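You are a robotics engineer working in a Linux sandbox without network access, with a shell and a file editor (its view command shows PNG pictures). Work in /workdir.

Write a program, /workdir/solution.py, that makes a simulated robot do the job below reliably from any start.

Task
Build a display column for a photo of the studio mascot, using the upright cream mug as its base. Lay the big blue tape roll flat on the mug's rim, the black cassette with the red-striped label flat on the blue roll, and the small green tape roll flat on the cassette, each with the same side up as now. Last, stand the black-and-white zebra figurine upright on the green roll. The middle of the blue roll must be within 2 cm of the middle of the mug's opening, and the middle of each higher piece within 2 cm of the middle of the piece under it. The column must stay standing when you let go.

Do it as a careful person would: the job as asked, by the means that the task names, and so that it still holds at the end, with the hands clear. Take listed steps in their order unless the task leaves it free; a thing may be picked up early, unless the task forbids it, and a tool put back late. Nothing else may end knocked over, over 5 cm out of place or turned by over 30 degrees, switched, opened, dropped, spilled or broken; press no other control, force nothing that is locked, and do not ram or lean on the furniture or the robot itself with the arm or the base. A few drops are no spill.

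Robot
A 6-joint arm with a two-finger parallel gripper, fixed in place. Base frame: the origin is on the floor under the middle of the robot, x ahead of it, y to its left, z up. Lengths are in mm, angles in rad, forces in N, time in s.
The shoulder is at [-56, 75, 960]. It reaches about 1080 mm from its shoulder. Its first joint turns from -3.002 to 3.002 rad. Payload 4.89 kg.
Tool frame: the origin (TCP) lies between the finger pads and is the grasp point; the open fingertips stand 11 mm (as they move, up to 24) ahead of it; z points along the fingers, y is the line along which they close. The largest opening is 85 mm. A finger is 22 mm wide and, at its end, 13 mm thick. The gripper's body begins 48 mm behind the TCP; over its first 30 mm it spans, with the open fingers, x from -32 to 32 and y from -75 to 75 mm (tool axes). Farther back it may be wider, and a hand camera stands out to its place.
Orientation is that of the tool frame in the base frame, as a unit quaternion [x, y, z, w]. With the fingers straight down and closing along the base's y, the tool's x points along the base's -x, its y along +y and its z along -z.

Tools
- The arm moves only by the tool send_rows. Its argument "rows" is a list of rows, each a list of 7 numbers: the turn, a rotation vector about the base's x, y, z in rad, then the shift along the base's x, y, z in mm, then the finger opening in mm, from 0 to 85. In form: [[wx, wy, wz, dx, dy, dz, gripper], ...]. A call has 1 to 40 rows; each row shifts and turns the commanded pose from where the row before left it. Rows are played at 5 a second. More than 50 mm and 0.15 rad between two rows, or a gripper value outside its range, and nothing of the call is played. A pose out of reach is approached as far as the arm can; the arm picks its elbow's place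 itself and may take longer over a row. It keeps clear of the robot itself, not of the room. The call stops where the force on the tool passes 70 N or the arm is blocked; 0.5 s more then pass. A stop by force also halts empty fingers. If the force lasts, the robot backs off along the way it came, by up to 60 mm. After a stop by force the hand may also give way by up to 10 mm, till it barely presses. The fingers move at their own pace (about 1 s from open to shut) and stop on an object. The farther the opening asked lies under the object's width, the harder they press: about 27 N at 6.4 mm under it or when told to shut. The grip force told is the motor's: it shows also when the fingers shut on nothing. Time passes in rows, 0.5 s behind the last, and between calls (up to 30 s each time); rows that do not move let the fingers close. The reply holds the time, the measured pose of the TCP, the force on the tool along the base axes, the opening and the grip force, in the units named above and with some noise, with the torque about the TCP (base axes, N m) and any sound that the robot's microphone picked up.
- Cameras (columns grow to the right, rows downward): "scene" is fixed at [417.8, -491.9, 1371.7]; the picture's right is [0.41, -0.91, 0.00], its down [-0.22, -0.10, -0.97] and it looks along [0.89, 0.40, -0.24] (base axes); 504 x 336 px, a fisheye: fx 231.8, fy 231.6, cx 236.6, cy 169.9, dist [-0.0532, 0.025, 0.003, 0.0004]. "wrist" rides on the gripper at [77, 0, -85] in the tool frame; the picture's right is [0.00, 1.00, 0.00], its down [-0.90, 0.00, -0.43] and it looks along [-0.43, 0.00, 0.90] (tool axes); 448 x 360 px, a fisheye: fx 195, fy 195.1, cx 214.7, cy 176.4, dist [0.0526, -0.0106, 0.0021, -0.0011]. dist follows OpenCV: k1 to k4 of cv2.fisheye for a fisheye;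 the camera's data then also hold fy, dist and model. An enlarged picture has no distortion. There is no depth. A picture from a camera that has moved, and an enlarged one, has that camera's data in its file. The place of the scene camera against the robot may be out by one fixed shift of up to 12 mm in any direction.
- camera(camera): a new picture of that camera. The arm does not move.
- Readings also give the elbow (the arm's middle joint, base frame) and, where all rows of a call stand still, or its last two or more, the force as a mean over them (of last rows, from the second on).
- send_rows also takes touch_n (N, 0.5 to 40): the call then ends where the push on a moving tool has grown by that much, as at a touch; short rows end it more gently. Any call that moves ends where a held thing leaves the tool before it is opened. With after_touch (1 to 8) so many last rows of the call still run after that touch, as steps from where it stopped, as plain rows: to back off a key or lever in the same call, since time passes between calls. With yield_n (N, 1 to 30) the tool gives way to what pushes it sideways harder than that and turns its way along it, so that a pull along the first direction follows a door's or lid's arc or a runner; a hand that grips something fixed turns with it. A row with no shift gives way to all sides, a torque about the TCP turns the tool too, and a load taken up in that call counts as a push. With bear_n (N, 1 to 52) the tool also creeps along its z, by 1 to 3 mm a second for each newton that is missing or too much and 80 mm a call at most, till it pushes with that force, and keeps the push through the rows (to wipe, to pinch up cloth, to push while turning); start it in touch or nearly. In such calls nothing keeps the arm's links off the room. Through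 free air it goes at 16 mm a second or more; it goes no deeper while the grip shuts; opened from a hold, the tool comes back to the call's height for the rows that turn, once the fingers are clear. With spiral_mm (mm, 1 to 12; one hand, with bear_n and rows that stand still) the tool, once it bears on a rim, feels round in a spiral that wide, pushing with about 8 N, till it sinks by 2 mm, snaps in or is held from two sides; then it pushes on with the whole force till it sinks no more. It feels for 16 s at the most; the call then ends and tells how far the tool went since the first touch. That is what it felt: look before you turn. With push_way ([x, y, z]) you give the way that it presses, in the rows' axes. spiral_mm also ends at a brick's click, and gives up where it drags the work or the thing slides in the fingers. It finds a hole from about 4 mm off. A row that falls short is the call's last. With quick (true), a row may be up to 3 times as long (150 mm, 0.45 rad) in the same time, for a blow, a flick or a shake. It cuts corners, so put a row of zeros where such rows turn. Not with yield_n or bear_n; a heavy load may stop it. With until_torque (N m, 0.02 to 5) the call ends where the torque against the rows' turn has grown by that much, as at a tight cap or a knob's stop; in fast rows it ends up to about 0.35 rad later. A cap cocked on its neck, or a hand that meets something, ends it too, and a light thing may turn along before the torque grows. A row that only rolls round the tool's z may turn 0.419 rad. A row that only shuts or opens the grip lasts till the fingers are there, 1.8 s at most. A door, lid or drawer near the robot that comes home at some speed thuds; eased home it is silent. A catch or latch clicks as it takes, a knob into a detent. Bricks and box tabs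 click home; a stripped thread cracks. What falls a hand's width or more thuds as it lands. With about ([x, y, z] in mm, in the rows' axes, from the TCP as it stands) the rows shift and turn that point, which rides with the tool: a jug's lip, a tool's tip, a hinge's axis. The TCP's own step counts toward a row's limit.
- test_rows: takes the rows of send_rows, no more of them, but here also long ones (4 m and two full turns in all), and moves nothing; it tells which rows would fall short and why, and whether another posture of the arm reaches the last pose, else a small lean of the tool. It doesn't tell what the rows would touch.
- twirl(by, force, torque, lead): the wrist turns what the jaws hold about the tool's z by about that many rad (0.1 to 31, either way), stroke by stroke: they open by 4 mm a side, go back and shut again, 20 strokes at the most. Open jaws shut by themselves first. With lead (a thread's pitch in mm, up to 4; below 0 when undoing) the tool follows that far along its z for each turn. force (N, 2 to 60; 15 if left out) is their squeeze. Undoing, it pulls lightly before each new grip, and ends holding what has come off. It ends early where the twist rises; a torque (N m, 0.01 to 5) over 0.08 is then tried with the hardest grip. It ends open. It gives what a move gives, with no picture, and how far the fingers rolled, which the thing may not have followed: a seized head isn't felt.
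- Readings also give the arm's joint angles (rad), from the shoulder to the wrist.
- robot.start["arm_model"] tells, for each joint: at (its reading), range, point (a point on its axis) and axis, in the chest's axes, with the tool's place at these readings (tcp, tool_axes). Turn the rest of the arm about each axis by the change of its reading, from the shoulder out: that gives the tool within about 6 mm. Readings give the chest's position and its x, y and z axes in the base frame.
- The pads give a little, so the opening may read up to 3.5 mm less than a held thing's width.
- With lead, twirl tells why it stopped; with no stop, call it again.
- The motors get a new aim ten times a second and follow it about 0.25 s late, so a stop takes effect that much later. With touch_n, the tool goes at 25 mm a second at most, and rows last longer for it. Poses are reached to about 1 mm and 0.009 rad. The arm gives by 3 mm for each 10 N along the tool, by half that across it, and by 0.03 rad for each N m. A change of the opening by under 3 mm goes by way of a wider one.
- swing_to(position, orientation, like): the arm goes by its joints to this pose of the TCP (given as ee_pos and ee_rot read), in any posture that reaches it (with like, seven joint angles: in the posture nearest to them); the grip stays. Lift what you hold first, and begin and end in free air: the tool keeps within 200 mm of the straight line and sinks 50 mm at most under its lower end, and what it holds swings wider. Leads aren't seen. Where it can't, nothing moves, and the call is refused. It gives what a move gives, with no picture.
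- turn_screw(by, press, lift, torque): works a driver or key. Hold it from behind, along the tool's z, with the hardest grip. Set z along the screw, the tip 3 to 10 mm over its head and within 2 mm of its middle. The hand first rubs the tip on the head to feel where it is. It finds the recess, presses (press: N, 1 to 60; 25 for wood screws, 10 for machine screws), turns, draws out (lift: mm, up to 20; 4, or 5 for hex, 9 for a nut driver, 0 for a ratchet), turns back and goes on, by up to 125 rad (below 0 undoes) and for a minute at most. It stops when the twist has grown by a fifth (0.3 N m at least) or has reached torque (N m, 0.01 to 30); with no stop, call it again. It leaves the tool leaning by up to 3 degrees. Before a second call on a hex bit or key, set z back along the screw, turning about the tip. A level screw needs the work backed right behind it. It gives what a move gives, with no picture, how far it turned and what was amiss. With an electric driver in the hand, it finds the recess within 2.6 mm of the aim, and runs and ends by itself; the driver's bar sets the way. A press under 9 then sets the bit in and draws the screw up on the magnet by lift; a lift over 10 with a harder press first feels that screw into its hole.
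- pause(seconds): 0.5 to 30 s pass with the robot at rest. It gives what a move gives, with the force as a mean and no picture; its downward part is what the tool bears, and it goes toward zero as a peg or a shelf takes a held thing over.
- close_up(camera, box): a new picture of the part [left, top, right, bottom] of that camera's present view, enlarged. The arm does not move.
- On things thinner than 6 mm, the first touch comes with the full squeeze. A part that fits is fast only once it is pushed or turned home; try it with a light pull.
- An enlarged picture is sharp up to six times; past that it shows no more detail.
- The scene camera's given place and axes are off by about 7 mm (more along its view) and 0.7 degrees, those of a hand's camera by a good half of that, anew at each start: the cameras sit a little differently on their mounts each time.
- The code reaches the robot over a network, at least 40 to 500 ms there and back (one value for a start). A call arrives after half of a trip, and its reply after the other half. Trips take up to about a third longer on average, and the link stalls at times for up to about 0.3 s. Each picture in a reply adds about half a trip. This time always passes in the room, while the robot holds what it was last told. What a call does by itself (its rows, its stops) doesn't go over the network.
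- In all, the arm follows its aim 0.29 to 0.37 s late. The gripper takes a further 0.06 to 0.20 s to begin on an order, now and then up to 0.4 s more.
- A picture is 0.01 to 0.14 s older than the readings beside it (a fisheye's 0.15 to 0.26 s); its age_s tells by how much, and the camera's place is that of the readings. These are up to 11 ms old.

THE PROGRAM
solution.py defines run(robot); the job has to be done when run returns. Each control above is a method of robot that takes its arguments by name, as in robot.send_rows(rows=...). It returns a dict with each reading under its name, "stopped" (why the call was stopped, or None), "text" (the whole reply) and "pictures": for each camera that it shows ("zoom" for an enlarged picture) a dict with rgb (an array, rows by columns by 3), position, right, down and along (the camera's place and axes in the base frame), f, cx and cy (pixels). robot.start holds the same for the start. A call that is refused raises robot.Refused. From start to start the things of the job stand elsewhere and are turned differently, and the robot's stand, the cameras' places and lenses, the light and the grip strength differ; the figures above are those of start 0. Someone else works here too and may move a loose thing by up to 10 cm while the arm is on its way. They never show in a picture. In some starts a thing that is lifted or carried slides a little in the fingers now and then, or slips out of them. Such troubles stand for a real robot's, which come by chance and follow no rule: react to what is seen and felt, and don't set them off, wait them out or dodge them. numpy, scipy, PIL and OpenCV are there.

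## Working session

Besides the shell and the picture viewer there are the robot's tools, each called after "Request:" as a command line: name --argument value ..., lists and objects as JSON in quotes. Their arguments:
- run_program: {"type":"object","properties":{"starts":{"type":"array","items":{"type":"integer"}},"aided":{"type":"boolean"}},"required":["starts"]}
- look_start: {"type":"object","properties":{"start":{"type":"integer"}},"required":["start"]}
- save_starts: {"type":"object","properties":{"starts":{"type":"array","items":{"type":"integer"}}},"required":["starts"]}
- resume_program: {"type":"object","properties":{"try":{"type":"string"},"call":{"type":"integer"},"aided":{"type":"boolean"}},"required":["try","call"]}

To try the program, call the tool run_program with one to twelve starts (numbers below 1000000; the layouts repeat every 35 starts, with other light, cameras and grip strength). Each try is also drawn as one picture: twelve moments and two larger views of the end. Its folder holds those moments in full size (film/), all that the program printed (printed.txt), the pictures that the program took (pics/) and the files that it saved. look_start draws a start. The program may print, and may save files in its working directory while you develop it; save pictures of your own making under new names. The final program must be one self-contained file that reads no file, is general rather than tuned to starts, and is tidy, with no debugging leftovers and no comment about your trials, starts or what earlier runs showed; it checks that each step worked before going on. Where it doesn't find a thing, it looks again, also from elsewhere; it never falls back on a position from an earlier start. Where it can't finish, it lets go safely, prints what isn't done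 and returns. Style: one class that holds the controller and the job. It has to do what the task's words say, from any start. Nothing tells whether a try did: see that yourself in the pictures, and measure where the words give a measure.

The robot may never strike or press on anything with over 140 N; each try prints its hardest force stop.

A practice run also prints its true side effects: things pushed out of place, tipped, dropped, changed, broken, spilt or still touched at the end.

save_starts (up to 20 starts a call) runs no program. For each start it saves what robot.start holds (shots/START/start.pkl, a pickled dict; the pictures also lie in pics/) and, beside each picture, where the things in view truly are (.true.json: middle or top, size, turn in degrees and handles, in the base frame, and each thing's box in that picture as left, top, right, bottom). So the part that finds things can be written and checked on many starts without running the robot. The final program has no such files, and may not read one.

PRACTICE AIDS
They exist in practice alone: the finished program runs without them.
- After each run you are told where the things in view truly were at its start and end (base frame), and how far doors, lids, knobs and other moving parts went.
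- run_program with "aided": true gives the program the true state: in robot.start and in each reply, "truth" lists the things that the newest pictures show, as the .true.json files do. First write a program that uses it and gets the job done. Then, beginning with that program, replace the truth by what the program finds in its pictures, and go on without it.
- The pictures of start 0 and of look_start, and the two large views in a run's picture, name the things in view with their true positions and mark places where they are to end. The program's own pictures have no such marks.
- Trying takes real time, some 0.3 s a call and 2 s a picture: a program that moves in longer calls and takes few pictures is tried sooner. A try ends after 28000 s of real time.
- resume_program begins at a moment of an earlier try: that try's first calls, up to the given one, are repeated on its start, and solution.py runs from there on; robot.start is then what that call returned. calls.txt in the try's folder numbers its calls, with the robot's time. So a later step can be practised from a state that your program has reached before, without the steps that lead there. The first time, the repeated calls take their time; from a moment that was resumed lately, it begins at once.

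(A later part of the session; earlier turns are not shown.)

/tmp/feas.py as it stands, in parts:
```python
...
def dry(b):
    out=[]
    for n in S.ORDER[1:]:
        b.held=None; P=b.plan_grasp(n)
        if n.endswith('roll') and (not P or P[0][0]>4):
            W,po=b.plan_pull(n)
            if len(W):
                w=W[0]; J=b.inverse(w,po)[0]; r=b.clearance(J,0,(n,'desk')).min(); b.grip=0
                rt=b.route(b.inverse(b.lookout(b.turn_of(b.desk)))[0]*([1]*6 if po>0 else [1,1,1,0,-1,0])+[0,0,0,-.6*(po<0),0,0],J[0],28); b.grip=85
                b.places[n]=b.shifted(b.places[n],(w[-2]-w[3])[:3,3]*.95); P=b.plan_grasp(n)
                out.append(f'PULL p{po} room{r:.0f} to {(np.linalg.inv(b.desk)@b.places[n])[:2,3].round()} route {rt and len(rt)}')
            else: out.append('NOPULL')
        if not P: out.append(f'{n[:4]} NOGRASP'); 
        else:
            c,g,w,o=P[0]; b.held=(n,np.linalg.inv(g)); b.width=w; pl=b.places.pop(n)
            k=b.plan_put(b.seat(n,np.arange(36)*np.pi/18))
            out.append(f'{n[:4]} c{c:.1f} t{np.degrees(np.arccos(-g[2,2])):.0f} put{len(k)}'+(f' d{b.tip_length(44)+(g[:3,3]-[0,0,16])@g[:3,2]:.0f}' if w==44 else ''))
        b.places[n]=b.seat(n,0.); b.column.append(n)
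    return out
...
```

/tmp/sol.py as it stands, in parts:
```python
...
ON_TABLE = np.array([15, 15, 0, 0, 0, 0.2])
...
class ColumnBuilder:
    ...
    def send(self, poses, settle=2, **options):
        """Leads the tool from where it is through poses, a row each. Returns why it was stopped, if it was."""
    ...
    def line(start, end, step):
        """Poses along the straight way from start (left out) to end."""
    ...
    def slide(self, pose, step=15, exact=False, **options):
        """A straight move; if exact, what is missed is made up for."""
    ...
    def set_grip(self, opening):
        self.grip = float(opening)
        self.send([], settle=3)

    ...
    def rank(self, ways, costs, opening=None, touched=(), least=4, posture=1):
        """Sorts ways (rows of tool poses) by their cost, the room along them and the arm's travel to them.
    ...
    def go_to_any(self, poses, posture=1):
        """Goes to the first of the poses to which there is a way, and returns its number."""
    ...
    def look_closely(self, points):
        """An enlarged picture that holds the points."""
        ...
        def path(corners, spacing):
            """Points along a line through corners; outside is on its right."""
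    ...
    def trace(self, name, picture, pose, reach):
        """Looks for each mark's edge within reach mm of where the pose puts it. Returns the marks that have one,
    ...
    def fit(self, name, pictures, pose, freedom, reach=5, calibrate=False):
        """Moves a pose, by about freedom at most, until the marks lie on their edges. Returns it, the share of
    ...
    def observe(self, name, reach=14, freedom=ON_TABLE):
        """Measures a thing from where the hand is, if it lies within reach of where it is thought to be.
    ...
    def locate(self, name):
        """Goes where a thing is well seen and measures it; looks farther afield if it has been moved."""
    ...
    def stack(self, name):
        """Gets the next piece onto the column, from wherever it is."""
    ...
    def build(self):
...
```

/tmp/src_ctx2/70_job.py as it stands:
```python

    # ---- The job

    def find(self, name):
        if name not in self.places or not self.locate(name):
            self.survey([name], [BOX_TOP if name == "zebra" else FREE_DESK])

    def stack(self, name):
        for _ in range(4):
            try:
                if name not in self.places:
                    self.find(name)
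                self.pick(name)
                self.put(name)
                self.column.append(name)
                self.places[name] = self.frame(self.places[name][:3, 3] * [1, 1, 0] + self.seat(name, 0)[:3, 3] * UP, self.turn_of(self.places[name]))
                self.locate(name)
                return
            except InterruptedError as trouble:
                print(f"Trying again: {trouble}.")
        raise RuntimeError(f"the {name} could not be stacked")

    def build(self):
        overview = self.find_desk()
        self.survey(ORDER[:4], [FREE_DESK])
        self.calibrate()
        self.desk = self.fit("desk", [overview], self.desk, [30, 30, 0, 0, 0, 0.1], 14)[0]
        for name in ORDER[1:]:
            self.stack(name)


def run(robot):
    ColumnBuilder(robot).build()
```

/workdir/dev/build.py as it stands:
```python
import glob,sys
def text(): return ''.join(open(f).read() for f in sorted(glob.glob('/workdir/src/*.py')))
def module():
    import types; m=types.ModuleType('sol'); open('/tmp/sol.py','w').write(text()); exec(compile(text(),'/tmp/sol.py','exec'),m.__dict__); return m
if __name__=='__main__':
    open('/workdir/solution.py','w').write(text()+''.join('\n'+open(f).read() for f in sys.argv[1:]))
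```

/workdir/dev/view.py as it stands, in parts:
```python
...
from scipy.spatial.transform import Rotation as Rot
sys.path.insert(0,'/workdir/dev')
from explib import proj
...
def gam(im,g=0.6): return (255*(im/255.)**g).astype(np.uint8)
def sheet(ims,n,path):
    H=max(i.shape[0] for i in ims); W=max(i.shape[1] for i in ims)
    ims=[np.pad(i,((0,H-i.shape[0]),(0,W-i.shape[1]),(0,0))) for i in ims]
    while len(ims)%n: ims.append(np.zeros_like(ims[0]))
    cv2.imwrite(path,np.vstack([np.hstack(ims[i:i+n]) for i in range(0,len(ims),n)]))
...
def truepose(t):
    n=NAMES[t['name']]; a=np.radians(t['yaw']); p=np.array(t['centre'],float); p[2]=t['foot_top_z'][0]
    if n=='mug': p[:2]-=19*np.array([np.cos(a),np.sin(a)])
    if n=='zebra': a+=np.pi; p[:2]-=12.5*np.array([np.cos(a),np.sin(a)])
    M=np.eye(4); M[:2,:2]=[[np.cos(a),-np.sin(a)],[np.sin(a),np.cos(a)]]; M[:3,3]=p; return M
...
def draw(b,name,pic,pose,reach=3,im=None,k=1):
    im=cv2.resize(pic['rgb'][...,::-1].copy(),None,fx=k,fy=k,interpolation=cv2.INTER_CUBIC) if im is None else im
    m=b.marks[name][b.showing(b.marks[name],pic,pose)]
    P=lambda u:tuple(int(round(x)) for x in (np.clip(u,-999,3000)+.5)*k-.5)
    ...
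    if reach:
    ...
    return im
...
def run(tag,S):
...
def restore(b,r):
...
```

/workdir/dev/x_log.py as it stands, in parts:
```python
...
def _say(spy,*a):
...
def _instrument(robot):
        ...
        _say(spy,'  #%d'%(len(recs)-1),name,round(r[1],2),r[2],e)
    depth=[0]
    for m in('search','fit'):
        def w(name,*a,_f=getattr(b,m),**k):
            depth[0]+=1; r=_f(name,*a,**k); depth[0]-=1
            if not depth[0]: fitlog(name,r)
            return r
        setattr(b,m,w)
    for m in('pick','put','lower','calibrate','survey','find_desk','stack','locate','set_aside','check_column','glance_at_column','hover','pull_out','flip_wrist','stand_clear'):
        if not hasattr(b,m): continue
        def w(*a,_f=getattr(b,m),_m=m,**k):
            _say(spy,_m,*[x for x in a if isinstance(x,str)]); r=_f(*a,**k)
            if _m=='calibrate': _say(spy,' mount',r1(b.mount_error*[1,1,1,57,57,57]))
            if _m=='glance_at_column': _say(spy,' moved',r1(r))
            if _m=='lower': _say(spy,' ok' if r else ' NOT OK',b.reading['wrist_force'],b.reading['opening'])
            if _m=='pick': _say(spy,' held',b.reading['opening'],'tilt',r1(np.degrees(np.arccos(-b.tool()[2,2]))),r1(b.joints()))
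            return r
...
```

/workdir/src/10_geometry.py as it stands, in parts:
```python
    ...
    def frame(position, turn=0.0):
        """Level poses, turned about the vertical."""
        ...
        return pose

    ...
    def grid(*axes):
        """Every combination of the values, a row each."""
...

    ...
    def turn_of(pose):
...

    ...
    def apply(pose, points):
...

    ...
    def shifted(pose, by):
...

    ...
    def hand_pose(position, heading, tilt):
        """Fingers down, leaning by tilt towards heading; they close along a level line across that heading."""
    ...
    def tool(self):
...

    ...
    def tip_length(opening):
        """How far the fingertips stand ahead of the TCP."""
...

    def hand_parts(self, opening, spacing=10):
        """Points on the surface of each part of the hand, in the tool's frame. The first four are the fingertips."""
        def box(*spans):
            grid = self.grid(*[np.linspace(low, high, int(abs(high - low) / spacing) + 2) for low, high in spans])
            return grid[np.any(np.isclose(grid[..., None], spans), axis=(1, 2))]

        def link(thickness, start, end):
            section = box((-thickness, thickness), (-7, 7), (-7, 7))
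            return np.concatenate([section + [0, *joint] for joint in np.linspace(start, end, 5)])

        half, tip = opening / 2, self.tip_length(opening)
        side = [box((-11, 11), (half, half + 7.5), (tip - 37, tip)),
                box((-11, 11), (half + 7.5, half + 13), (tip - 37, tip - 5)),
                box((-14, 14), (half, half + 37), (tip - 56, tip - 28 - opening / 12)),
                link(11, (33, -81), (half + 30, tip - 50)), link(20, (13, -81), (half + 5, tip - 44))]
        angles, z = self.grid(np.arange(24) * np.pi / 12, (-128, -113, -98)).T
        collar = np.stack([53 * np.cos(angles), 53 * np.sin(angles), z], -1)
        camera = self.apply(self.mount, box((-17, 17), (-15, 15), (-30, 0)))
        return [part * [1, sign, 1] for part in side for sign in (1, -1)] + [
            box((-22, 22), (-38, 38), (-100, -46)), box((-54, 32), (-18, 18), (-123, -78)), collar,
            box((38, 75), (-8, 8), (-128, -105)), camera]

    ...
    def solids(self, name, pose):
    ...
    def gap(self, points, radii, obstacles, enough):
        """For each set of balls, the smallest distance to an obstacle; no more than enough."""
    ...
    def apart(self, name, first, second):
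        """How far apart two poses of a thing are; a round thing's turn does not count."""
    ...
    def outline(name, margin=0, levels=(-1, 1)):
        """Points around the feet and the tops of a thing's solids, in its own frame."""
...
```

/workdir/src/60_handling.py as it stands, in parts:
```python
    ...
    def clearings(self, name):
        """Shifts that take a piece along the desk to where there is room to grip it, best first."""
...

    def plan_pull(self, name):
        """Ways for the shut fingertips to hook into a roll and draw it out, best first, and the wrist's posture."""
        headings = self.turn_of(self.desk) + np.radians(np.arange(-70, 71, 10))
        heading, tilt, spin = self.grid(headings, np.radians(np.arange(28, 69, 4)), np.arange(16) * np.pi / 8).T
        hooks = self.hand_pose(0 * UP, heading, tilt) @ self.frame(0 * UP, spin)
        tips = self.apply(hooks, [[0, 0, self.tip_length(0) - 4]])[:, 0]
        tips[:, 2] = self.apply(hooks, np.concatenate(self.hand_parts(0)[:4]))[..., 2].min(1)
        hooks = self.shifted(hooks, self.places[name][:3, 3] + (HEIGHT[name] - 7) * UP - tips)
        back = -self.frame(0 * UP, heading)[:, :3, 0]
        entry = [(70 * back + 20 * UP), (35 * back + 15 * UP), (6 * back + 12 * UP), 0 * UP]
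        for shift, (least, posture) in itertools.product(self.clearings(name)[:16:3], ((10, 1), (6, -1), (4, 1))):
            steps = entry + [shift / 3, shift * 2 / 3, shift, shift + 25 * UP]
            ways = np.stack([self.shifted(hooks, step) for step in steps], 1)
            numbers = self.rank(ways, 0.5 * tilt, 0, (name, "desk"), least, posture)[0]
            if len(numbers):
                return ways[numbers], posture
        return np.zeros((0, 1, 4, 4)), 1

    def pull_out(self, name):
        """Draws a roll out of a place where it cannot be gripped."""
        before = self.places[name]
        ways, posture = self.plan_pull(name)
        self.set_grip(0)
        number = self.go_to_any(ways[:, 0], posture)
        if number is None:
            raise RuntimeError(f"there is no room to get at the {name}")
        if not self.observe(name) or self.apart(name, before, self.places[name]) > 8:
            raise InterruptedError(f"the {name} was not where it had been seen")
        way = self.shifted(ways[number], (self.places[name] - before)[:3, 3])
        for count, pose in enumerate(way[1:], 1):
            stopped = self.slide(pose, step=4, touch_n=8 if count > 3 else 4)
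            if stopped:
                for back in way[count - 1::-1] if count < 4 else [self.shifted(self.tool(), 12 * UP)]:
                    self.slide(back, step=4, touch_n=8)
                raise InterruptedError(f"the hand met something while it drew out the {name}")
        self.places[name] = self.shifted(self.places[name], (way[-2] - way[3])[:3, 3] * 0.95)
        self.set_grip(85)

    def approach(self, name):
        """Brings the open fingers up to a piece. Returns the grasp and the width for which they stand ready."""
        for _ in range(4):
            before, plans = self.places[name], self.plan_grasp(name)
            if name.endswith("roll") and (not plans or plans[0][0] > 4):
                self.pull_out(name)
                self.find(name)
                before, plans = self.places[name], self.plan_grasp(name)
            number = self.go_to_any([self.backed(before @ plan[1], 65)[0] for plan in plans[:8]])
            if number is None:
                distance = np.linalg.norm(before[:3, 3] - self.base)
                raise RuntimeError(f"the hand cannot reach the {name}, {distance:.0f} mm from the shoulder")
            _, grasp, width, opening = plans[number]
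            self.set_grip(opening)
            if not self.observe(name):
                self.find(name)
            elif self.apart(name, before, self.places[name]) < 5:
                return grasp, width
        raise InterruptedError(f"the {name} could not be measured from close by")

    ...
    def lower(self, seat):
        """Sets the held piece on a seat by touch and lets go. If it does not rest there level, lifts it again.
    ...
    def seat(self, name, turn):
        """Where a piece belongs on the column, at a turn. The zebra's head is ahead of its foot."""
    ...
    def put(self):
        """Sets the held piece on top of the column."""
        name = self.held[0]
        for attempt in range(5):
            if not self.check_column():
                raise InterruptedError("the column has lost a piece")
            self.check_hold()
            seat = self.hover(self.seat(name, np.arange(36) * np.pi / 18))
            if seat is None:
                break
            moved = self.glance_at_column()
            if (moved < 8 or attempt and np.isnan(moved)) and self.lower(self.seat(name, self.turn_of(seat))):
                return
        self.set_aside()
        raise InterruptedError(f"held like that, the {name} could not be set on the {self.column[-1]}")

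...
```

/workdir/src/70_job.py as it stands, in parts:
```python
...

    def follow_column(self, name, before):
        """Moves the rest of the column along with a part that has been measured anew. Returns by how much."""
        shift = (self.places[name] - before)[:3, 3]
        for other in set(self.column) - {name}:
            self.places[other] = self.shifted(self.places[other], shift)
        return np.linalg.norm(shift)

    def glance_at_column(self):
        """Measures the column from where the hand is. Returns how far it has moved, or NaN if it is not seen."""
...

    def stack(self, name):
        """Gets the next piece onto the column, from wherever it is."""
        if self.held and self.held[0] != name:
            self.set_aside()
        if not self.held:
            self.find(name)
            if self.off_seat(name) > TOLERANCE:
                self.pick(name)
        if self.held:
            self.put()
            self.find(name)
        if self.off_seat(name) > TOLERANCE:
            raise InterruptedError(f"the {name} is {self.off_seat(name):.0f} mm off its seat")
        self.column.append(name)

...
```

```bash
cd /workdir; python3 - <<'E'
s=open('src/10_geometry.py').read()
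old=s[s.index("        def link(thickness, start, end):"):s.index("        angles, z = self.grid(np.arange(24)")]
new='''        def link(section, start, end):
            return np.concatenate([section + [0, *joint] for joint in np.linspace(start, end, 5)])

        half, tip = opening / 2, self.tip_length(opening)
        ball = box((-8, 8), (-8, 8), (-8, 8))
        ball *= 8 / np.linalg.norm(ball, axis=1, keepdims=True)
        side = [box((-11, 11), (half, half + 7.5), (tip - 37, tip)),
                box((-11, 11), (half + 7.5, half + 13), (tip - 37, tip - 5)),
                box((-12, 12), (half, half + 28), (tip - 56, tip - 39)),
                link(ball, (33, -81), (half + 29, tip - 35 - opening / 8)),
                link(box((-20, 20), (-7, 7), (-7, 7)), (13, -81), (half + 5, tip - 44))]
'''
s=s.replace(old,new)
open('src/10_geometry.py','w').write(s)
s=open('src/60_handling.py').read()
old=s[s.index("    def plan_pull"):s.index("    def approach")]
new='''    def plan_pull(self, name):
        """Ways for the shut fingertips to hook into a roll and draw it out, best first, and the wrist's posture."""
        headings = self.turn_of(self.desk) + np.radians(np.arange(-70, 71, 10))
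        heading, tilt, spin = self.grid(headings, np.radians(np.arange(28, 69, 4)), np.arange(16) * np.pi / 8).T
        hooks, parts = self.hand_pose(0 * UP, heading, tilt) @ self.frame(0 * UP, spin), self.hand_parts(0)
        tips = self.apply(hooks, [[0, 0, self.tip_length(0) - 4]])[:, 0]
        tips[:, 2] = self.apply(hooks, np.concatenate(parts[:4]))[..., 2].min(1)
        hooks = self.shifted(hooks, self.places[name][:3, 3] + (HEIGHT[name] - 5) * UP - tips)
        beside = self.gap(self.apply(hooks, np.concatenate(parts[4:10])), 0, self.solids(name, self.places[name]), 5)
        costs = 0.5 * tilt + 0.2 * (5 - beside) + self.random.uniform(0, 0.2, len(hooks))
        back = -self.frame(0 * UP, heading)[:, :3, 0]
        entry = [70 * back + 15 * UP, 35 * back + 10 * UP, 3 * back + 9 * UP, 0 * UP]
        for shift, (least, posture) in itertools.product(self.clearings(name)[:16:3], ((10, 1), (4, -1), (4, 1))):
            steps = entry + [shift / 3, shift * 2 / 3, shift, shift + 25 * UP]
            ways = np.stack([self.shifted(hooks, step) for step in steps], 1)[beside > -1]
            numbers = self.rank(ways, costs[beside > -1], 0, (name, "desk"), least, posture)[0]
            if len(numbers):
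                return ways[numbers], posture
        return np.zeros((0, 1, 4, 4)), 1

    def pull_out(self, name):
        """Draws a roll out of a place where it cannot be gripped."""
        before = self.places[name]
        ways, posture = self.plan_pull(name)
        self.set_grip(0)
        number = self.go_to_any(ways[:, 0], posture)
        if number is None:
            raise RuntimeError(f"there is no room to get at the {name}")
        if not self.observe(name) or self.apart(name, before, self.places[name]) > 8:
            raise InterruptedError(f"the {name} was not where it had been seen")
        entry, *inward, hook, near, far, end, clear = self.shifted(ways[number], (self.places[name] - before)[:3, 3])
        if any(self.slide(pose, step=4, touch_n=4) for pose in inward):
            self.send([*self.line(self.tool(), inward[0], 4), *self.line(inward[0], entry, 4)])
            raise InterruptedError(f"the hand met something on its way to the {name}")
        self.slide(hook, step=1.5, touch_n=2.5)
        stopped = self.slide(self.shifted(end, max(self.tool()[2, 3] - hook[2, 3], 0) * UP), step=4, touch_n=8)
        self.places[name] = self.shifted(self.places[name], (self.tool() - hook)[:3, 3] * [0.95, 0.95, 0])
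        self.slide(self.shifted(self.tool(), 9 * UP) if stopped else clear, step=4, touch_n=8)

'''
s=s.replace(old,new)
s=s.replace("entry, *inward, hook, near, far, end, clear = self.shifted(ways[number], (self.places[name] - before)[:3, 3])","entry, *inward, hook, _, _, end, clear = self.shifted(ways[number], (self.places[name] - before)[:3, 3])")
open('src/60_handling.py','w').write(s)
E
sed -i "s/r=b.clearance(J,0,(n,'desk')).min(); b.grip=0/r=b.clearance(J,0,(n,'desk')).min(); b.grip=0; out.append('t%.0f xz%.1f'%(np.degrees(np.arccos(-w[0][2,2])),w[0][2,0]))/" /tmp/feas.py
(python3 /tmp/feas.py 0 2 6 8 12 22 30 34 4 > /tmp/f0.txt &  python3 /tmp/feas.py 19 21 27 13 17 23 25 1 9  > /tmp/f1.txt; wait); cat /tmp/f0.txt /tmp/f1.txt | sort -n | cut -d'|' -f1,4,5,6,8
```

```text
0 | t60 xz-0.3 | PULL p-1 room12 to [ 204. -276.] route 3 | gree c2.0 t0 put35 | 35.3
1 | t56 xz-0.6 | PULL p1 room19 to [ 202. -250.] route 2 | gree c2.0 t0 put34 | 20.3
2 | t56 xz-0.3 | PULL p1 room12 to [ 203. -277.] route 2 | gree c1.9 t0 put35 | 21.7
4 | t44 xz-0.5 | PULL p1 room15 to [ 201. -223.] route 2 | gree c2.0 t0 put34 | 20.8
6 | t56 xz-0.6 | PULL p1 room14 to [ 203. -223.] route 2 | gree c2.0 t0 put34 | 13.3
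8 | t56 xz-0.3 | PULL p-1 room14 to [ 203. -250.] route 2 | gree c2.1 t0 put34 | 18.2
9 | t56 xz0.6 | PULL p1 room16 to [ 202. -275.] route 2 | gree c2.0 t0 put35 | 24.2
12 | t68 xz0.7 | PULL p-1 room14 to [ 203. -276.] route 3 | gree c2.1 t0 put34 | 22.4
13 | t64 xz0.6 | PULL p1 room14 to [ 203. -220.] route 2 | gree c2.0 t0 put35 | 16.2
17 | t60 xz0.3 | PULL p1 room10 to [ 203. -276.] route 2 | gree c2.1 t0 put35 | 24.5
19 | t64 xz0.3 | PULL p-1 room10 to [ 204. -279.] route 2 | gree c2.0 t0 put35 | 26.4
21 | t64 xz0.3 | PULL p-1 room10 to [ 205. -277.] route 2 | gree c2.0 t0 put34 | 25.2
22 | t60 xz0.3 | PULL p1 room12 to [ 204. -275.] route 2 | gree c2.1 t0 put34 | 18.4
23 | t60 xz-0.6 | PULL p-1 room12 to [ 203. -224.] route 3 | gree c2.1 t0 put13 | 21.8
25 | t68 xz0.7 | PULL p-1 room14 to [ 203. -225.] route 2 | gree c2.0 t0 put35 | 24.9
27 | t64 xz0.3 | PULL p-1 room9 to [ 205. -280.] route 3 | gree c2.0 t0 put34 | 20.9
30 | t60 xz0.3 | PULL p-1 room12 to [ 203. -282.] route 3 | gree c2.0 t0 put35 | 28.9
34 | t56 xz0.6 | PULL p-1 room20 to [ 201. -280.] route 2 | gree c2.0 t0 put35 | 28.6
```

```bash
cd /workdir; python3 - <<'E'
s=open('src/70_job.py').read()
old=s[s.index("    def follow_column"):s.index("    def stack")]
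new='''    def column_stayed(self):
        """Whether the column is seen, from where the hand is, to stand where it was last measured."""
        for name in reversed(self.column):
            before = self.places[name]
            picture = self.look_closely(self.apply(before, self.outline(name, 14)))
            place, share, count = self.fit(name, [picture], before, ON_TABLE)
            if share > 0.6 and count > 11:
                return self.apart(name, before, place) < 6
        return False

    def check_column(self):
        """Goes and measures the column's top. Returns whether all that was stacked is still there."""
        count = len(self.column)
        while len(self.column) > 1:
            *lower, name = self.column
            before = self.places[name]
            if self.locate(name):
                for other in lower:
                    self.places[other] = self.shifted(self.places[other], (self.places[name] - before)[:3, 3])
                return len(self.column) == count
            del self.places[self.column.pop()]
        self.find("mug")
        return count == 1

'''
s=s.replace(old,new)
open('src/70_job.py','w').write(s)
s=open('src/60_handling.py').read()
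s=s.replace('''            moved = self.glance_at_column()
            if (moved < 8 or attempt and np.isnan(moved)) and self.lower(self.seat(name, self.turn_of(seat))):
''','''            if (self.column_stayed() or attempt % 2) and self.lower(seat):
''')
open('src/60_handling.py','w').write(s)
s=open('dev/x_log.py').read()
s=s.replace("'glance_at_column','hover'","'column_stayed','hover'").replace("if _m=='glance_at_column': _say(spy,' moved',r1(r))","if _m=='column_stayed' and not r: _say(spy,' NOT stayed')")
open('dev/x_log.py','w').write(s)
E
cat > dev/summ.py <<'E'
import sys,glob,re
for tag in sys.argv[1:]:
  for d in sorted(glob.glob(f'/workdir/runs/{tag}*')):
    try: L=open(d+'/trace.txt').read().split('\n')
    except: print(d,'no trace'); continue
    print('==',d.split('/')[-1],L[-2], '|', ' '.join(open(d+'/printed.txt').read().split('\n'))[-420:])
    last=''
    for l in L:
        if ' stack ' in l: last=l.split('stack ')[1]
        if '!!' in l or 'NOT' in l or 'set_aside' in l or 'Error' in l or (' survey' in l and last): print('   ',last,':',re.sub(r'send_rows |; the commanded pose is now the measured one','',l)[:170])
E
cd dev; python3 build.py x_log.py
```

```text
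(no output)
```

Request:
run_program --starts '[27,19,4,5,23,9]' --aided true

```text
start 27: the program ran to its end; ended at 455 s after 221 calls; force stops 0; side effects: none; picture: runs/020_start27/film.png
truly, at the start (base frame, mm): masking tape middle [459.0, 427.0, 812.0], turned 50.0 degrees; mug middle [554.0, 313.0, 847.0], turned 154.0 degrees; cassette middle [352.0, 604.0, 804.0], turned -45.0 degrees; insulating tape middle [691.0, 647.0, 809.0], turned -20.0 degrees; zebra figurine middle [1130.0, 120.0, 1056.0], turned -67.0 degrees; fn key middle [673.0, 231.0, 807.0], slid to -0.0 (shut 0.0, open 2.0); ctrl key middle [657.0, 248.0, 807.0], slid to -0.0 (shut 0.0, open 2.0); alt key middle [689.0, 214.0, 807.0], slid to -0.0 (shut 0.0, open 2.0); shift key middle [677.0, 254.0, 809.0], slid to -0.0 (shut 0.0, open 2.0); caps key middle [686.0, 270.0, 810.0], slid to -0.0 (shut 0.0, open 2.0); space bar middle [737.0, 164.0, 807.0], slid to -0.0 (shut 0.0, open 2.0); tab key middle [698.0, 284.0, 812.0], slid to -0.0 (shut 0.0, open 2.0); esc key middle [723.0, 310.0, 815.0], slid to -0.0 (shut 0.0, open 2.0); controller phones knob middle [861.0, 270.0, 875.0], turned to 0.0 degrees (shut 0.0, open 270.0); interface level dial middle [720.0, 394.0, 846.0], turned to 130.0 degrees (shut 0.0, open 270.0); controller volume knob middle [896.0, 231.0, 877.0], turned to 100.0 degrees (shut 0.0, open 270.0)
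truly, at the end (base frame, mm): masking tape middle [570.0, 305.0, 907.0], turned 39.0 degrees; mug middle [554.0, 313.0, 847.0], turned 154.0 degrees; cassette middle [570.0, 305.0, 924.0], turned -80.0 degrees; insulating tape middle [569.0, 305.0, 938.0], turned -43.0 degrees; zebra figurine middle [565.0, 314.0, 991.0], turned -70.0 degrees
truly, parts that move: fn key slides from 0 (shut) to 2 (open) mm: -0 at the start, -0 to -0 on the way, -0 at the end; ctrl key slides from 0 (shut) to 2 (open) mm: -0 at the start, -0 to -0 on the way, -0 at the end; alt key slides from 0 (shut) to 2 (open) mm: -0 at the start, -0 to -0 on the way, -0 at the end; shift key slides from 0 (shut) to 2 (open) mm: -0 at the start, -0 to -0 on the way, -0 at the end; caps key slides from 0 (shut) to 2 (open) mm: -0 at the start, -0 to -0 on the way, -0 at the end; space bar slides from 0 (shut) to 2 (open) mm: -0 at the start, -0 to -0 on the way, -0 at the end; tab key slides from 0 (shut) to 2 (open) mm: -0 at the start, -0 to -0 on the way, -0 at the end; esc key slides from 0 (shut) to 2 (open) mm: -0 at the start, -0 to -0 on the way, -0 at the end
Trying again: the blue roll slipped out of the fingers.
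Trying again: the cassette slipped out of the fingers.
Trying again: the zebra is 16 mm off its seat.
The column stands.

start 19: the program ran to its end; ended at 32 s after 9 calls; force stops 0; side effects: none; picture: runs/020_start19/film.png
truly, at the start (base frame, mm): masking tape middle [689.0, -6.0, 812.0], turned -16.0 degrees; mug middle [624.0, -183.0, 847.0], turned 121.0 degrees; cassette middle [613.0, 144.0, 804.0], turned -90.0 degrees; insulating tape middle [931.0, 1.0, 809.0], turned 174.0 degrees; zebra figurine middle [884.0, -715.0, 1056.0], turned -112.0 degrees; ctrl key middle [640.0, -289.0, 807.0], slid to -0.0 (shut 0.0, open 2.0); fn key middle [639.0, -313.0, 807.0], slid to -0.0 (shut 0.0, open 2.0); alt key middle [639.0, -336.0, 807.0], slid to -0.0 (shut 0.0, open 2.0); shift key middle [658.0, -299.0, 809.0], slid to -0.0 (shut 0.0, open 2.0); z key middle [657.0, -329.0, 809.0], slid to -0.0 (shut 0.0, open 2.0); x key middle [656.0, -348.0, 809.0], slid to -0.0 (shut 0.0, open 2.0); c key middle [656.0, -367.0, 809.0], slid to -0.0 (shut 0.0, open 2.0); caps key middle [676.0, -295.0, 810.0], slid to -0.0 (shut 0.0, open 2.0); a key middle [675.0, -321.0, 810.0], slid to -0.0 (shut 0.0, open 2.0); s key middle [675.0, -339.0, 810.0], slid to -0.0 (shut 0.0, open 2.0); space bar middle [637.0, -406.0, 807.0], slid to -0.0 (shut 0.0, open 2.0)
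truly, at the end (base frame, mm): masking tape middle [689.0, -6.0, 812.0], turned -16.0 degrees; mug middle [624.0, -183.0, 847.0], turned 121.0 degrees; cassette middle [613.0, 144.0, 804.0], turned -90.0 degrees; insulating tape middle [931.0, 1.0, 809.0], turned 174.0 degrees; zebra figurine middle [884.0, -715.0, 1056.0], turned -112.0 degrees
truly, parts that move: ctrl key slides from 0 (shut) to 2 (open) mm: -0 at the start, -0 to -0 on the way, -0 at the end; fn key slides from 0 (shut) to 2 (open) mm: -0 at the start, -0 to -0 on the way, -0 at the end; alt key slides from 0 (shut) to 2 (open) mm: -0 at the start, -0 to -0 on the way, -0 at the end; shift key slides from 0 (shut) to 2 (open) mm: -0 at the start, -0 to -0 on the way, -0 at the end; z key slides from 0 (shut) to 2 (open) mm: -0 at the start, -0 to -0 on the way, -0 at the end; x key slides from 0 (shut) to 2 (open) mm: -0 at the start, -0 to -0 on the way, -0 at the end; c key slides from 0 (shut) to 2 (open) mm: -0 at the start, -0 to -0 on the way, -0 at the end; caps key slides from 0 (shut) to 2 (open) mm: -0 at the start, -0 to -0 on the way, -0 at the end
Stopped: the blue roll was not found.
Not done: blue roll, cassette, green roll, zebra not on the column.

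start 4: the program ran to its end; ended at 437 s after 200 calls; force stops 0; side effects: none; picture: runs/020_start4/film.png
truly, at the start (base frame, mm): masking tape middle [479.0, -256.0, 812.0], turned -163.0 degrees; mug middle [319.0, -322.0, 847.0], turned 54.0 degrees; cassette middle [629.0, -120.0, 804.0], turned -135.0 degrees; insulating tape middle [738.0, -279.0, 809.0], turned 48.0 degrees; wooden shim middle [481.0, -573.0, 973.0], turned -149.0 degrees
truly, at the end (base frame, mm): masking tape middle [309.0, -337.0, 907.0], turned 156.0 degrees; mug middle [319.0, -322.0, 847.0], turned 54.0 degrees; cassette middle [311.0, -335.0, 924.0], turned -150.0 degrees; insulating tape middle [312.0, -334.0, 938.0], turned 21.0 degrees; zebra figurine middle [321.0, -336.0, 991.0], turned 171.0 degrees
truly, parts that move: interface link button slides from 0 (shut) to 2 (open) mm: -0 at the start, -0 to -0 on the way, -0 at the end; interface cut button slides from 0 (shut) to 2 (open) mm: -0 at the start, -0 to -0 on the way, -0 at the end; interface 48v button slides from 0 (shut) to 2 (open) mm: -0 at the start, -0 to -0 on the way, -0 at the end; interface mute button slides from 0 (shut) to 2 (open) mm: -0 at the start, -0 to -0 on the way, -0 at the end; interface phase button slides from 0 (shut) to 2 (open) mm: -0 at the start, -0 to -0 on the way, -0 at the end; recorder record button slides from 0 (shut) to 2 (open) mm: -0 at the start, -0 to -0 on the way, -0 at the end; piano c 2 key turns from 0 (shut) to 3 (open) degrees: -0 at the start, -0 to -0 on the way, -0 at the end; piano d 2 key turns from 0 (shut) to 3 (open) degrees: -0 at the start, -0 to -0 on the way, -0 at the end
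Trying again: the cassette was not between the fingers.
Trying again: the zebra is 16 mm off its seat.
The column stands.

start 5: the program ran to its end; ended at 393 s after 159 calls; force stops 0; side effects: none; picture: runs/020_start5/film.png
truly, at the start (base frame, mm): masking tape middle [742.0, -21.0, 812.0], turned -135.0 degrees; mug middle [833.0, -139.0, 847.0], turned 135.0 degrees; cassette middle [867.0, 120.0, 804.0], turned -135.0 degrees; insulating tape middle [929.0, -78.0, 809.0], turned 136.0 degrees; zebra figurine middle [402.0, -706.0, 1056.0], turned -157.0 degrees; controller volume knob middle [514.0, -472.0, 877.0], turned to 100.0 degrees (shut 0.0, open 270.0); alt key middle [396.0, -361.0, 807.0], slid to -0.0 (shut 0.0, open 2.0); menu key middle [379.0, -377.0, 807.0], slid to -0.0 (shut 0.0, open 2.0); comma key middle [420.0, -363.0, 809.0], slid to -0.0 (shut 0.0, open 2.0); m key middle [433.0, -350.0, 809.0], slid to -0.0 (shut 0.0, open 2.0); ctrl key middle [357.0, -398.0, 807.0], slid to -0.0 (shut 0.0, open 2.0); space bar middle [446.0, -313.0, 807.0], slid to -0.0 (shut 0.0, open 2.0); n key middle [447.0, -337.0, 809.0], slid to -0.0 (shut 0.0, open 2.0); l key middle [426.0, -382.0, 810.0], slid to -0.0 (shut 0.0, open 2.0); controller phones knob middle [552.0, -437.0, 875.0], turned to 0.0 degrees (shut 0.0, open 270.0); k key middle [439.0, -370.0, 810.0], slid to -0.0 (shut 0.0, open 2.0)
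truly, at the end (base frame, mm): masking tape middle [847.0, -151.0, 907.0], turned -100.0 degrees; mug middle [833.0, -139.0, 847.0], turned 135.0 degrees; cassette middle [846.0, -151.0, 924.0], turned -70.0 degrees; insulating tape middle [845.0, -147.0, 938.0], turned 113.0 degrees; zebra figurine middle [853.0, -142.0, 991.0], turned -150.0 degrees
truly, parts that move: controller volume knob turns from 0 (shut) to 270 (open) degrees: 100 at the start, 100 to 100 on the way, 100 at the end; alt key slides from 0 (shut) to 2 (open) mm: -0 at the start, -0 to -0 on the way, -0 at the end; menu key slides from 0 (shut) to 2 (open) mm: -0 at the start, -0 to -0 on the way, -0 at the end; comma key slides from 0 (shut) to 2 (open) mm: -0 at the start, -0 to -0 on the way, -0 at the end; m key slides from 0 (shut) to 2 (open) mm: -0 at the start, -0 to -0 on the way, -0 at the end; ctrl key slides from 0 (shut) to 2 (open) mm: -0 at the start, -0 to -0 on the way, -0 at the end; space bar slides from 0 (shut) to 2 (open) mm: -0 at the start, -0 to -0 on the way, -0 at the end; n key slides from 0 (shut) to 2 (open) mm: -0 at the start, -0 to -0 on the way, -0 at the end
The column stands.

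start 23: the program ran to its end; ended at 454 s after 238 calls; force stops 0; side effects: zebra is still touched; picture: runs/020_start23/film.png
truly, at the start (base frame, mm): masking tape middle [544.0, 201.0, 812.0], turned 111.0 degrees; mug middle [689.0, 277.0, 847.0], turned 97.0 degrees; cassette middle [520.0, 458.0, 804.0], turned -90.0 degrees; insulating tape middle [811.0, 435.0, 809.0], turned 22.0 degrees; zebra figurine middle [783.0, -415.0, 1056.0], turned -112.0 degrees; interface link button middle [675.0, 171.0, 836.0], slid to -0.0 (shut 0.0, open 2.0); interface mute button middle [675.0, 135.0, 836.0], slid to -0.0 (shut 0.0, open 2.0); interface cut button middle [706.0, 171.0, 842.0], slid to -0.0 (shut 0.0, open 2.0); interface phase button middle [705.0, 135.0, 842.0], slid to -0.0 (shut 0.0, open 2.0); wooden shim middle [795.0, 85.0, 973.0], turned -104.0 degrees; interface 48v button middle [736.0, 170.0, 848.0], slid to -0.0 (shut 0.0, open 2.0); interface level dial middle [688.0, 69.0, 846.0], turned to 130.0 degrees (shut 0.0, open 270.0); interface pad button middle [735.0, 134.0, 848.0], slid to -0.0 (shut 0.0, open 2.0); interface input button middle [741.0, 81.0, 850.0], slid to -0.0 (shut 0.0, open 2.0); audio interface middle [731.0, 112.0, 830.0], turned -91.0 degrees; tick key middle [612.0, 11.0, 814.0], slid to -0.0 (shut 0.0, open 2.0)
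truly, at the end (base frame, mm): masking tape middle [692.0, 258.0, 907.0], turned 125.0 degrees; mug middle [689.0, 277.0, 847.0], turned 97.0 degrees; cassette middle [692.0, 257.0, 924.0], turned 180.0 degrees; insulating tape middle [668.0, 262.0, 938.0], turned 35.0 degrees; zebra figurine middle [521.0, 459.0, 844.0], turned -113.0 degrees; recorder check button middle [664.0, 578.0, 875.0], slid to -0.0 (shut 0.0, open 2.0); piano c 2 key middle [492.0, 252.0, 730.0], turned to -0.0 degrees (shut 0.0, open 3.0); portable recorder middle [688.0, 583.0, 848.0], turned -78.0 degrees; piano d 2 key middle [493.0, 228.0, 731.0], turned to -0.0 degrees (shut 0.0, open 3.0); piano e 2 key middle [492.0, 203.0, 730.0], turned to -0.0 degrees (shut 0.0, open 3.0); piano f 2 key middle [491.0, 181.0, 730.0], turned to -0.0 degrees (shut 0.0, open 3.0); piano g 2 key middle [492.0, 157.0, 730.0], turned to -0.0 degrees (shut 0.0, open 3.0); interface link button middle [675.0, 171.0, 836.0], slid to -0.0 (shut 0.0, open 2.0); piano a 2 key middle [492.0, 133.0, 730.0], turned to -0.0 degrees (shut 0.0, open 3.0); interface cut button middle [706.0, 171.0, 842.0], slid to -0.0 (shut 0.0, open 2.0); pocket tuner middle [811.0, 476.0, 1013.0], turned -59.0 degrees
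truly, parts that move: interface link button slides from 0 (shut) to 2 (open) mm: -0 at the start, -0 to -0 on the way, -0 at the end; interface mute button slides from 0 (shut) to 2 (open) mm: -0 at the start, -0 to -0 on the way, -0 at the end; interface cut button slides from 0 (shut) to 2 (open) mm: -0 at the start, -0 to -0 on the way, -0 at the end; interface phase button slides from 0 (shut) to 2 (open) mm: -0 at the start, -0 to -0 on the way, -0 at the end; interface 48v button slides from 0 (shut) to 2 (open) mm: -0 at the start, -0 to -0 on the way, -0 at the end; interface level dial turns from 0 (shut) to 270 (open) degrees: 130 at the start, 130 to 130 on the way, 130 at the end; interface pad button slides from 0 (shut) to 2 (open) mm: -0 at the start, -0 to -0 on the way, -0 at the end; interface input button slides from 0 (shut) to 2 (open) mm: -0 at the start, -0 to -0 on the way, -0 at the end
Trying again: the blue roll slipped out of the fingers.
Stopped: the zebra could not be set down on the desk.
Stopped: the zebra could not be set down on the desk.
Not done: zebra not on the column.

start 9: the program ran to its end; ended at 383 s after 180 calls; force stops 0; side effects: none; picture: runs/020_start9/film.png
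truly, at the start (base frame, mm): masking tape middle [640.0, 410.0, 812.0], turned -90.0 degrees; mug middle [642.0, 245.0, 847.0], turned -9.0 degrees; cassette middle [595.0, 534.0, 804.0], turned -90.0 degrees; insulating tape middle [882.0, 467.0, 809.0], turned 106.0 degrees; zebra figurine middle [883.0, -315.0, 1056.0], turned -112.0 degrees
truly, at the end (base frame, mm): masking tape middle [625.0, 248.0, 907.0], turned -112.0 degrees; mug middle [642.0, 245.0, 847.0], turned -9.0 degrees; cassette middle [625.0, 248.0, 924.0], turned -80.0 degrees; insulating tape middle [624.0, 247.0, 938.0], turned 106.0 degrees; zebra figurine middle [622.0, 256.0, 991.0], turned -79.0 degrees
truly, parts that move: interface level dial turns from 0 (shut) to 270 (open) degrees: 130 at the start, 130 to 130 on the way, 130 at the end; piano c 2 key turns from 0 (shut) to 3 (open) degrees: -0 at the start, -0 to -0 on the way, -0 at the end; piano d 2 key turns from 0 (shut) to 3 (open) degrees: -0 at the start, -0 to -0 on the way, -0 at the end; piano e 2 key turns from 0 (shut) to 3 (open) degrees: -0 at the start, -0 to -0 on the way, -0 at the end; interface link button slides from 0 (shut) to 2 (open) mm: -0 at the start, -0 to -0 on the way, -0 at the end; interface cut button slides from 0 (shut) to 2 (open) mm: -0 at the start, -0 to -0 on the way, -0 at the end; interface 48v button slides from 0 (shut) to 2 (open) mm: -0 at the start, -0 to -0 on the way, -0 at the end; recorder record button slides from 0 (shut) to 2 (open) mm: -0 at the start, -0 to -0 on the way, -0 at the end
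Trying again: the blue roll slipped out of the fingers.
Trying again: the green roll slipped out of the fingers.
The column stands.
```

```bash
cd /workdir; python3 dev/summ.py 020
```

```text
== 020_start19 9 32 end cpu 10 | Stopped: the blue roll was not found. Not done: blue roll, cassette, green roll, zebra not on the column. 
== 020_start23 238 453 end cpu 69 | Trying again: the blue roll slipped out of the fingers. Stopped: the zebra could not be set down on the desk. Stopped: the zebra could not be set down on the desk. Not done: zebra not on the column. 
    blue roll : 25 63 !! stopped in row 10: the held thing left the tool [497.7, 188.0, 869.8] 0.1 [-0.2, 0.8, 0.8] []
    zebra : 136 299 survey
    zebra : 162 351  NOT OK [1.6, 0.4, -0.7] 41.8
    zebra : 172 362  NOT OK [0.7, -0.1, -0.9] 40.4
    zebra : 182 374  NOT OK [-0.6, -0.3, -0.9] 40.4
    zebra : 192 389  NOT OK [-0.5, -0.3, -1.2] 40.0
    zebra : 202 401  NOT OK [0.1, 0.3, -0.2] 39.3
    zebra : 202 401 set_aside
    zebra : 208 411  NOT OK [-0.1, 0.6, 0.9] 39.3
    zebra : 214 420  NOT OK [-0.1, -0.9, -1.4] 39.3
    zebra : 220 428  NOT OK [1.1, -0.1, 3.2] 39.3
    zebra : 220 428 set_aside
    zebra : 226 437  NOT OK [-0.3, 0.0, -0.7] 39.3
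    zebra : 232 445  NOT OK [0.3, 0.9, 1.1] 39.3
    zebra : 238 453  NOT OK [1.4, 0.6, 3.1] 39.3
== 020_start27 221 455 end cpu 68 | Trying again: the blue roll slipped out of the fingers. Trying again: the cassette slipped out of the fingers. Trying again: the zebra is 16 mm off its seat. The column stands. 
    blue roll : 24 63 !! stopped in row 10: the held thing left the tool [418.8, 402.2, 870.3] 0.2 [0.5, -0.2, 0.2] []
    cassette : 71 146 !! stopped in row 9: the held thing left the tool [350.6, 603.4, 852.1] 0.0 [-0.5, -0.5, 0.0] []
    zebra : 154 331 survey
== 020_start4 200 437 end cpu 61 | Trying again: the cassette was not between the fingers. Trying again: the zebra is 16 mm off its seat. The column stands. 
    zebra : 128 292 survey
    zebra : 146 335  NOT stayed
== 020_start5 159 393 end cpu 66 | The column stands. 
    blue roll : 31 97  NOT stayed
    blue roll : 36 110  NOT stayed
    green roll : 110 285  NOT OK [0.2, 1.5, 0.1] 62.2
    zebra : 125 312 survey
== 020_start9 180 383 end cpu 64 | Trying again: the blue roll slipped out of the fingers. Trying again: the green roll slipped out of the fingers. The column stands. 
    blue roll : 26 65 !! stopped in row 1: the held thing left the tool [687.8, 417.2, 869.9] 0.1 [-0.3, 0.0, 0.3] []
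    green roll : 109 244 !! stopped in row 10: the held thing left the tool [748.8, 477.5, 864.0] 0.1 [-0.3, -0.1, 0.0] []
    zebra : 143 305 survey
```

```bash
cd /workdir/runs; cat 020_start19/trace.txt | cut -c1-150; echo; sed -n '/stack zebra/,$p' 020_start27/trace.txt | cut -c1-150 | head -42;  echo; sed -n '/stack zebra/,$p' 020_start23/trace.txt | cut -c1-150 | head -44
```

```text
0 0 find_desk
0 0   #-1 blue roll 0.81 44 err [2.2, -6.1, 0.0] tilt 0.0/0
2 5   #0 blue roll 0.75 66 err [-0.2, -4.7, 0.0] tilt 0.0/0
2 5   #0 desk 0.77 54 zebra at [2.7 4.9]
2 5 survey
4 10   #1 mug 0.61 38 err [40.9, 186.6, 0.0] tilt 0.0/0
4 10   #1 blue roll 0.28 25 err [-48.1, -241.5, 0.0] tilt 0.0/0
4 10   #1 cassette 0.69 55 err [1.3, -11.7, 0.0] tilt 0.0/0
4 10   #1 green roll 0.84 54 err [2.0, -2.6, 0.0] tilt 0.0/0
6 20   #2 blue roll 0.25 8 err [-58.3, -216.0, 0.0] tilt 0.0/0
8 26   #3 blue roll 0.45 40 err [-91.4, -227.1, 0.0] tilt 0.0/0
8 26 stand_clear
9 32 end cpu 10

154 331 stack zebra
154 331 survey
156 336   #44 zebra 0.99 137 err [-1.0, -0.6, 0.0] tilt 0.0/0
156 336 pick zebra
159 344   #45 zebra 0.96 124 err [0.4, -0.0, 0.0] tilt 0.0/0
162 350   #46 zebra 0.93 87 err [1.1, -0.0, 0.0] tilt 0.0/0
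168 360   #47 zebra 0.96 66 err [-0.8, 0.4, -0.9] tilt 1.0/0
168 360  held 44.5 tilt 64.7 [-0.2, 1.2, 0.5, 2.7, 1.0, -0.3]
168 360 put
168 360 check_column
168 360 locate green roll
170 366   #48 green roll 1.0 64 err [0.9, 1.2, 0.0] tilt 0.0/0
171 366   #49 zebra 0.96 72 err [-1.1, -0.6, 0.2] tilt 1.9/1
171 366 hover
172 369 column_stayed
173 369   #50 green roll 0.85 29 err [1.7, 2.8, 0.0] tilt 0.0/0
173 369 lower
174 369   #51 zebra 0.97 73 err [-0.1, -0.2, -0.6] tilt 1.0/1
180 381   touch [571.2, 297.8, 970.8] [0.0, -0.3, 0.1] [0.02, -0.03, 0.02]
181 381   #52 zebra 0.95 71 err [-0.8, -0.4, -0.5] tilt 0.5/2
184 388  ok [0.3, 0.1, 0.3] 59.2
184 388 locate zebra
186 392   #53 zebra 0.98 126 err [-1.0, -0.1, 0.0] tilt 0.0/0
186 392 stack zebra
186 392 locate zebra
188 394   #54 zebra 0.98 128 err [-1.0, -0.4, 0.0] tilt 0.0/0
188 394 pick zebra
191 407   #55 zebra 0.91 84 err [-0.5, -0.4, 0.0] tilt 0.0/0
194 412   #56 zebra 0.96 81 err [-0.4, -0.1, 0.0] tilt 0.0/0
202 425   #57 zebra 0.94 79 err [0.4, -0.0, -0.4] tilt 0.4/0
202 425  held 34.3 tilt 0.3 [0.3, 0.2, 1.6, 1.8, 1.6, -2.7]
202 425 put
202 425 check_column
202 425 locate green roll
204 428   #58 green roll 1.0 64 err [-0.4, -0.3, 0.0] tilt 0.0/0
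205 428   #59 zebra 0.94 79 err [-0.1, -0.5, 0.7] tilt 0.4/1
205 428 hover
206 431 column_stayed
207 431   #60 green roll 1.0 23 err [-0.1, -0.1, 0.0] tilt 0.0/0
207 431 lower
208 431   #61 zebra 0.94 79 err [0.0, -0.2, 0.5] tilt 0.1/0
212 438   touch [569.5, 302.7, 1014.0] [-0.3, 0.1, 0.2] [0.02, -0.02, -0.05]

136 299 stack zebra
136 299 survey
138 304   #41 zebra 0.93 113 err [0.0, 2.3, 0.0] tilt 0.0/0
138 304 pick zebra
141 316   #42 zebra 0.88 83 err [1.5, 0.7, 0.0] tilt 0.0/0
144 322   #43 zebra 0.85 61 err [1.5, 0.8, 0.0] tilt 0.0/0
151 333   #44 zebra 0.83 48 err [0.7, -0.4, -0.7] tilt 1.1/0
151 333   #44 zebra 0.83 48 err [-0.3, -1.1, -1.3] tilt 2.0/0
151 333  held 44.6 tilt 64.7 [-1.0, 0.7, 1.2, 1.9, 0.4, -1.6]
151 333 put
151 333 check_column
151 333 locate green roll
153 340   #45 green roll 1.0 60 err [1.5, 1.6, 0.0] tilt 0.0/0
154 340   #46 zebra 0.86 48 err [0.7, 1.2, 0.3] tilt 0.3/1
154 340 hover
155 343 column_stayed
156 343   #47 green roll 0.42 17 err [5.7, 1.9, 0.0] tilt 0.0/0
157 343   #48 cassette 0.7 16 err [2.4, 1.7, 0.0] tilt 0.0/0
157 343 lower
158 343   #49 zebra 0.81 46 err [2.4, 0.0, 6.5] tilt 3.4/4
158 343   #49 zebra 0.85 50 err [9.3, 3.6, 11.4] tilt 12.7/4
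160 348   touch [684.6, 253.7, 975.9] [0.0, 0.7, 0.2] [0.01, -0.04, 0.0]
161 348   #50 zebra 0.77 47 err [1.3, -0.9, 9.1] tilt 0.6/7
161 348   #50 zebra 0.82 46 err [10.2, 3.9, 15.4] tilt 13.3/7
162 351  NOT OK [1.6, 0.4, -0.7] 41.8
162 351 check_column
162 351 locate green roll
164 353   #51 green roll 1.0 60 err [0.7, 0.9, 0.0] tilt 0.0/0
165 353   #52 zebra 0.88 50 err [2.0, 0.1, 22.9] tilt 0.6/21
165 353 hover
166 356 column_stayed
167 356   #53 green roll 0.78 31 err [2.8, 1.7, 0.0] tilt 0.0/0
167 356 lower
168 356   #54 zebra 0.87 46 err [2.8, 0.2, 25.7] tilt 0.9/23
170 359   touch [671.3, 250.6, 983.6] [0.6, -0.5, 0.8] [0.0, 0.0, 0.03]
171 359   #55 zebra 0.85 50 err [3.2, -0.6, 25.1] tilt 2.5/23
171 359   #55 zebra 0.83 50 err [4.2, 0.1, 25.3] tilt 1.8/23
172 362  NOT OK [0.7, -0.1, -0.9] 40.4
172 362 check_column
172 362 locate green roll
174 365   #56 green roll 1.0 58 err [1.0, 1.0, 0.0] tilt 0.0/0
175 365   #57 zebra 0.85 46 err [4.4, 0.4, 19.1] tilt 3.6/15
175 365 hover
176 368 column_stayed
```

```bash
cd /workdir; cat > dev/show.py <<'E'
import sys; sys.path.insert(0,'/workdir/dev')
from view import *; import build
S=build.module(); np.set_printoptions(suppress=True,precision=1)
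ims=[]
for a in sys.argv[1:]:
    tag,ks=a.split(':'); b,recs=run(tag,S)
    for k in map(int,ks.split(',')):
        r=recs[k]; p=restore(b,r); im=gam(p['rgb'][...,::-1].copy(),0.8)
        for n,f in r['fits'][-4:]:
            if f[0] is not None: im=draw(b,n,p,f[0],0,im)
        cv2.putText(im,f'{tag} #{k}',(2,12),0,0.45,(0,255,255),1); ims.append(im)
sheet(ims,3,'/tmp/o.png')
E
python3 dev/show.py 020_start27:52,53 020_start23:46,49,50,52; python3 - <<'E'
import sys; sys.path.insert(0,'/workdir/dev')
from view import *; import build
S=build.module(); np.set_printoptions(suppress=True,precision=1)
for tag,ks in (('020_start27',(51,52,53)),('020_start23',(44,46,47,49,50,51,52))):
    b,recs=run(tag,S)
    for k in ks:
        r=recs[k]; restore(b,r); t=r['truth']['zebra']; print(tag,k,'zebra',truepose(t)[:3,3],t['yaw'],t['tilt'],'green',truepose(r['truth']['green roll'])[:3,3],'tcp',b.tool()[:3,3],r['reading']['opening'], 'z',np.round(b.tool()[:3,2],2))
E
```

```text
020_start27 51 zebra [565.5 298.1 961. ] -23.0 1 green [569. 305. 929.] tcp [563.5 291.7 983.8] 43.5 z [ 0.3  0.9 -0.4]
020_start27 52 zebra [573.6 304.3 948. ] -22.0 2 green [569. 305. 929.] tcp [571.2 297.8 970.8] 43.5 z [ 0.3  0.9 -0.4]
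020_start27 53 zebra [562.4 294.7 948. ] -6.0 0 green [569. 305. 929.] tcp [ 565.2  297.2 1104.7] 59.2 z [ 0.1  0.6 -0.8]
020_start23 44 zebra [ 756.3 -440.6 1039. ] -112.0 0 green [693. 257. 929.] tcp [ 750.2 -445.3 1059. ] 44.6 z [ 0.8  0.5 -0.4]
020_start23 46 zebra [ 684.   242.5 1068. ] -90.0 1 green [693. 257. 929.] tcp [ 679.8  236.9 1088.8] 44.6 z [ 0.5  0.8 -0.4]
020_start23 47 zebra [679.9 256.6 954. ] -114.0 4 green [693. 257. 929.] tcp [674.4 253.4 983.1] 41.8 z [ 0.8  0.4 -0.4]
020_start23 49 zebra [679.9 256.6 954. ] -114.0 4 green [693. 257. 929.] tcp [674.4 253.4 983.1] 41.8 z [ 0.8  0.4 -0.4]
020_start23 50 zebra [690.9 257.6 944. ] -114.0 7 green [694. 257. 929.] tcp [684.6 253.7 975.9] 41.8 z [ 0.8  0.4 -0.5]
020_start23 51 zebra [ 716.1  275.5 1046. ] -113.0 21 green [694. 257. 929.] tcp [ 707.1  270.2 1089.8] 41.8 z [ 0.7  0.3 -0.7]
020_start23 52 zebra [ 717.1  275.5 1046. ] -113.0 21 green [694. 257. 929.] tcp [ 707.1  270.2 1089.8] 41.8 z [ 0.7  0.3 -0.7]
```

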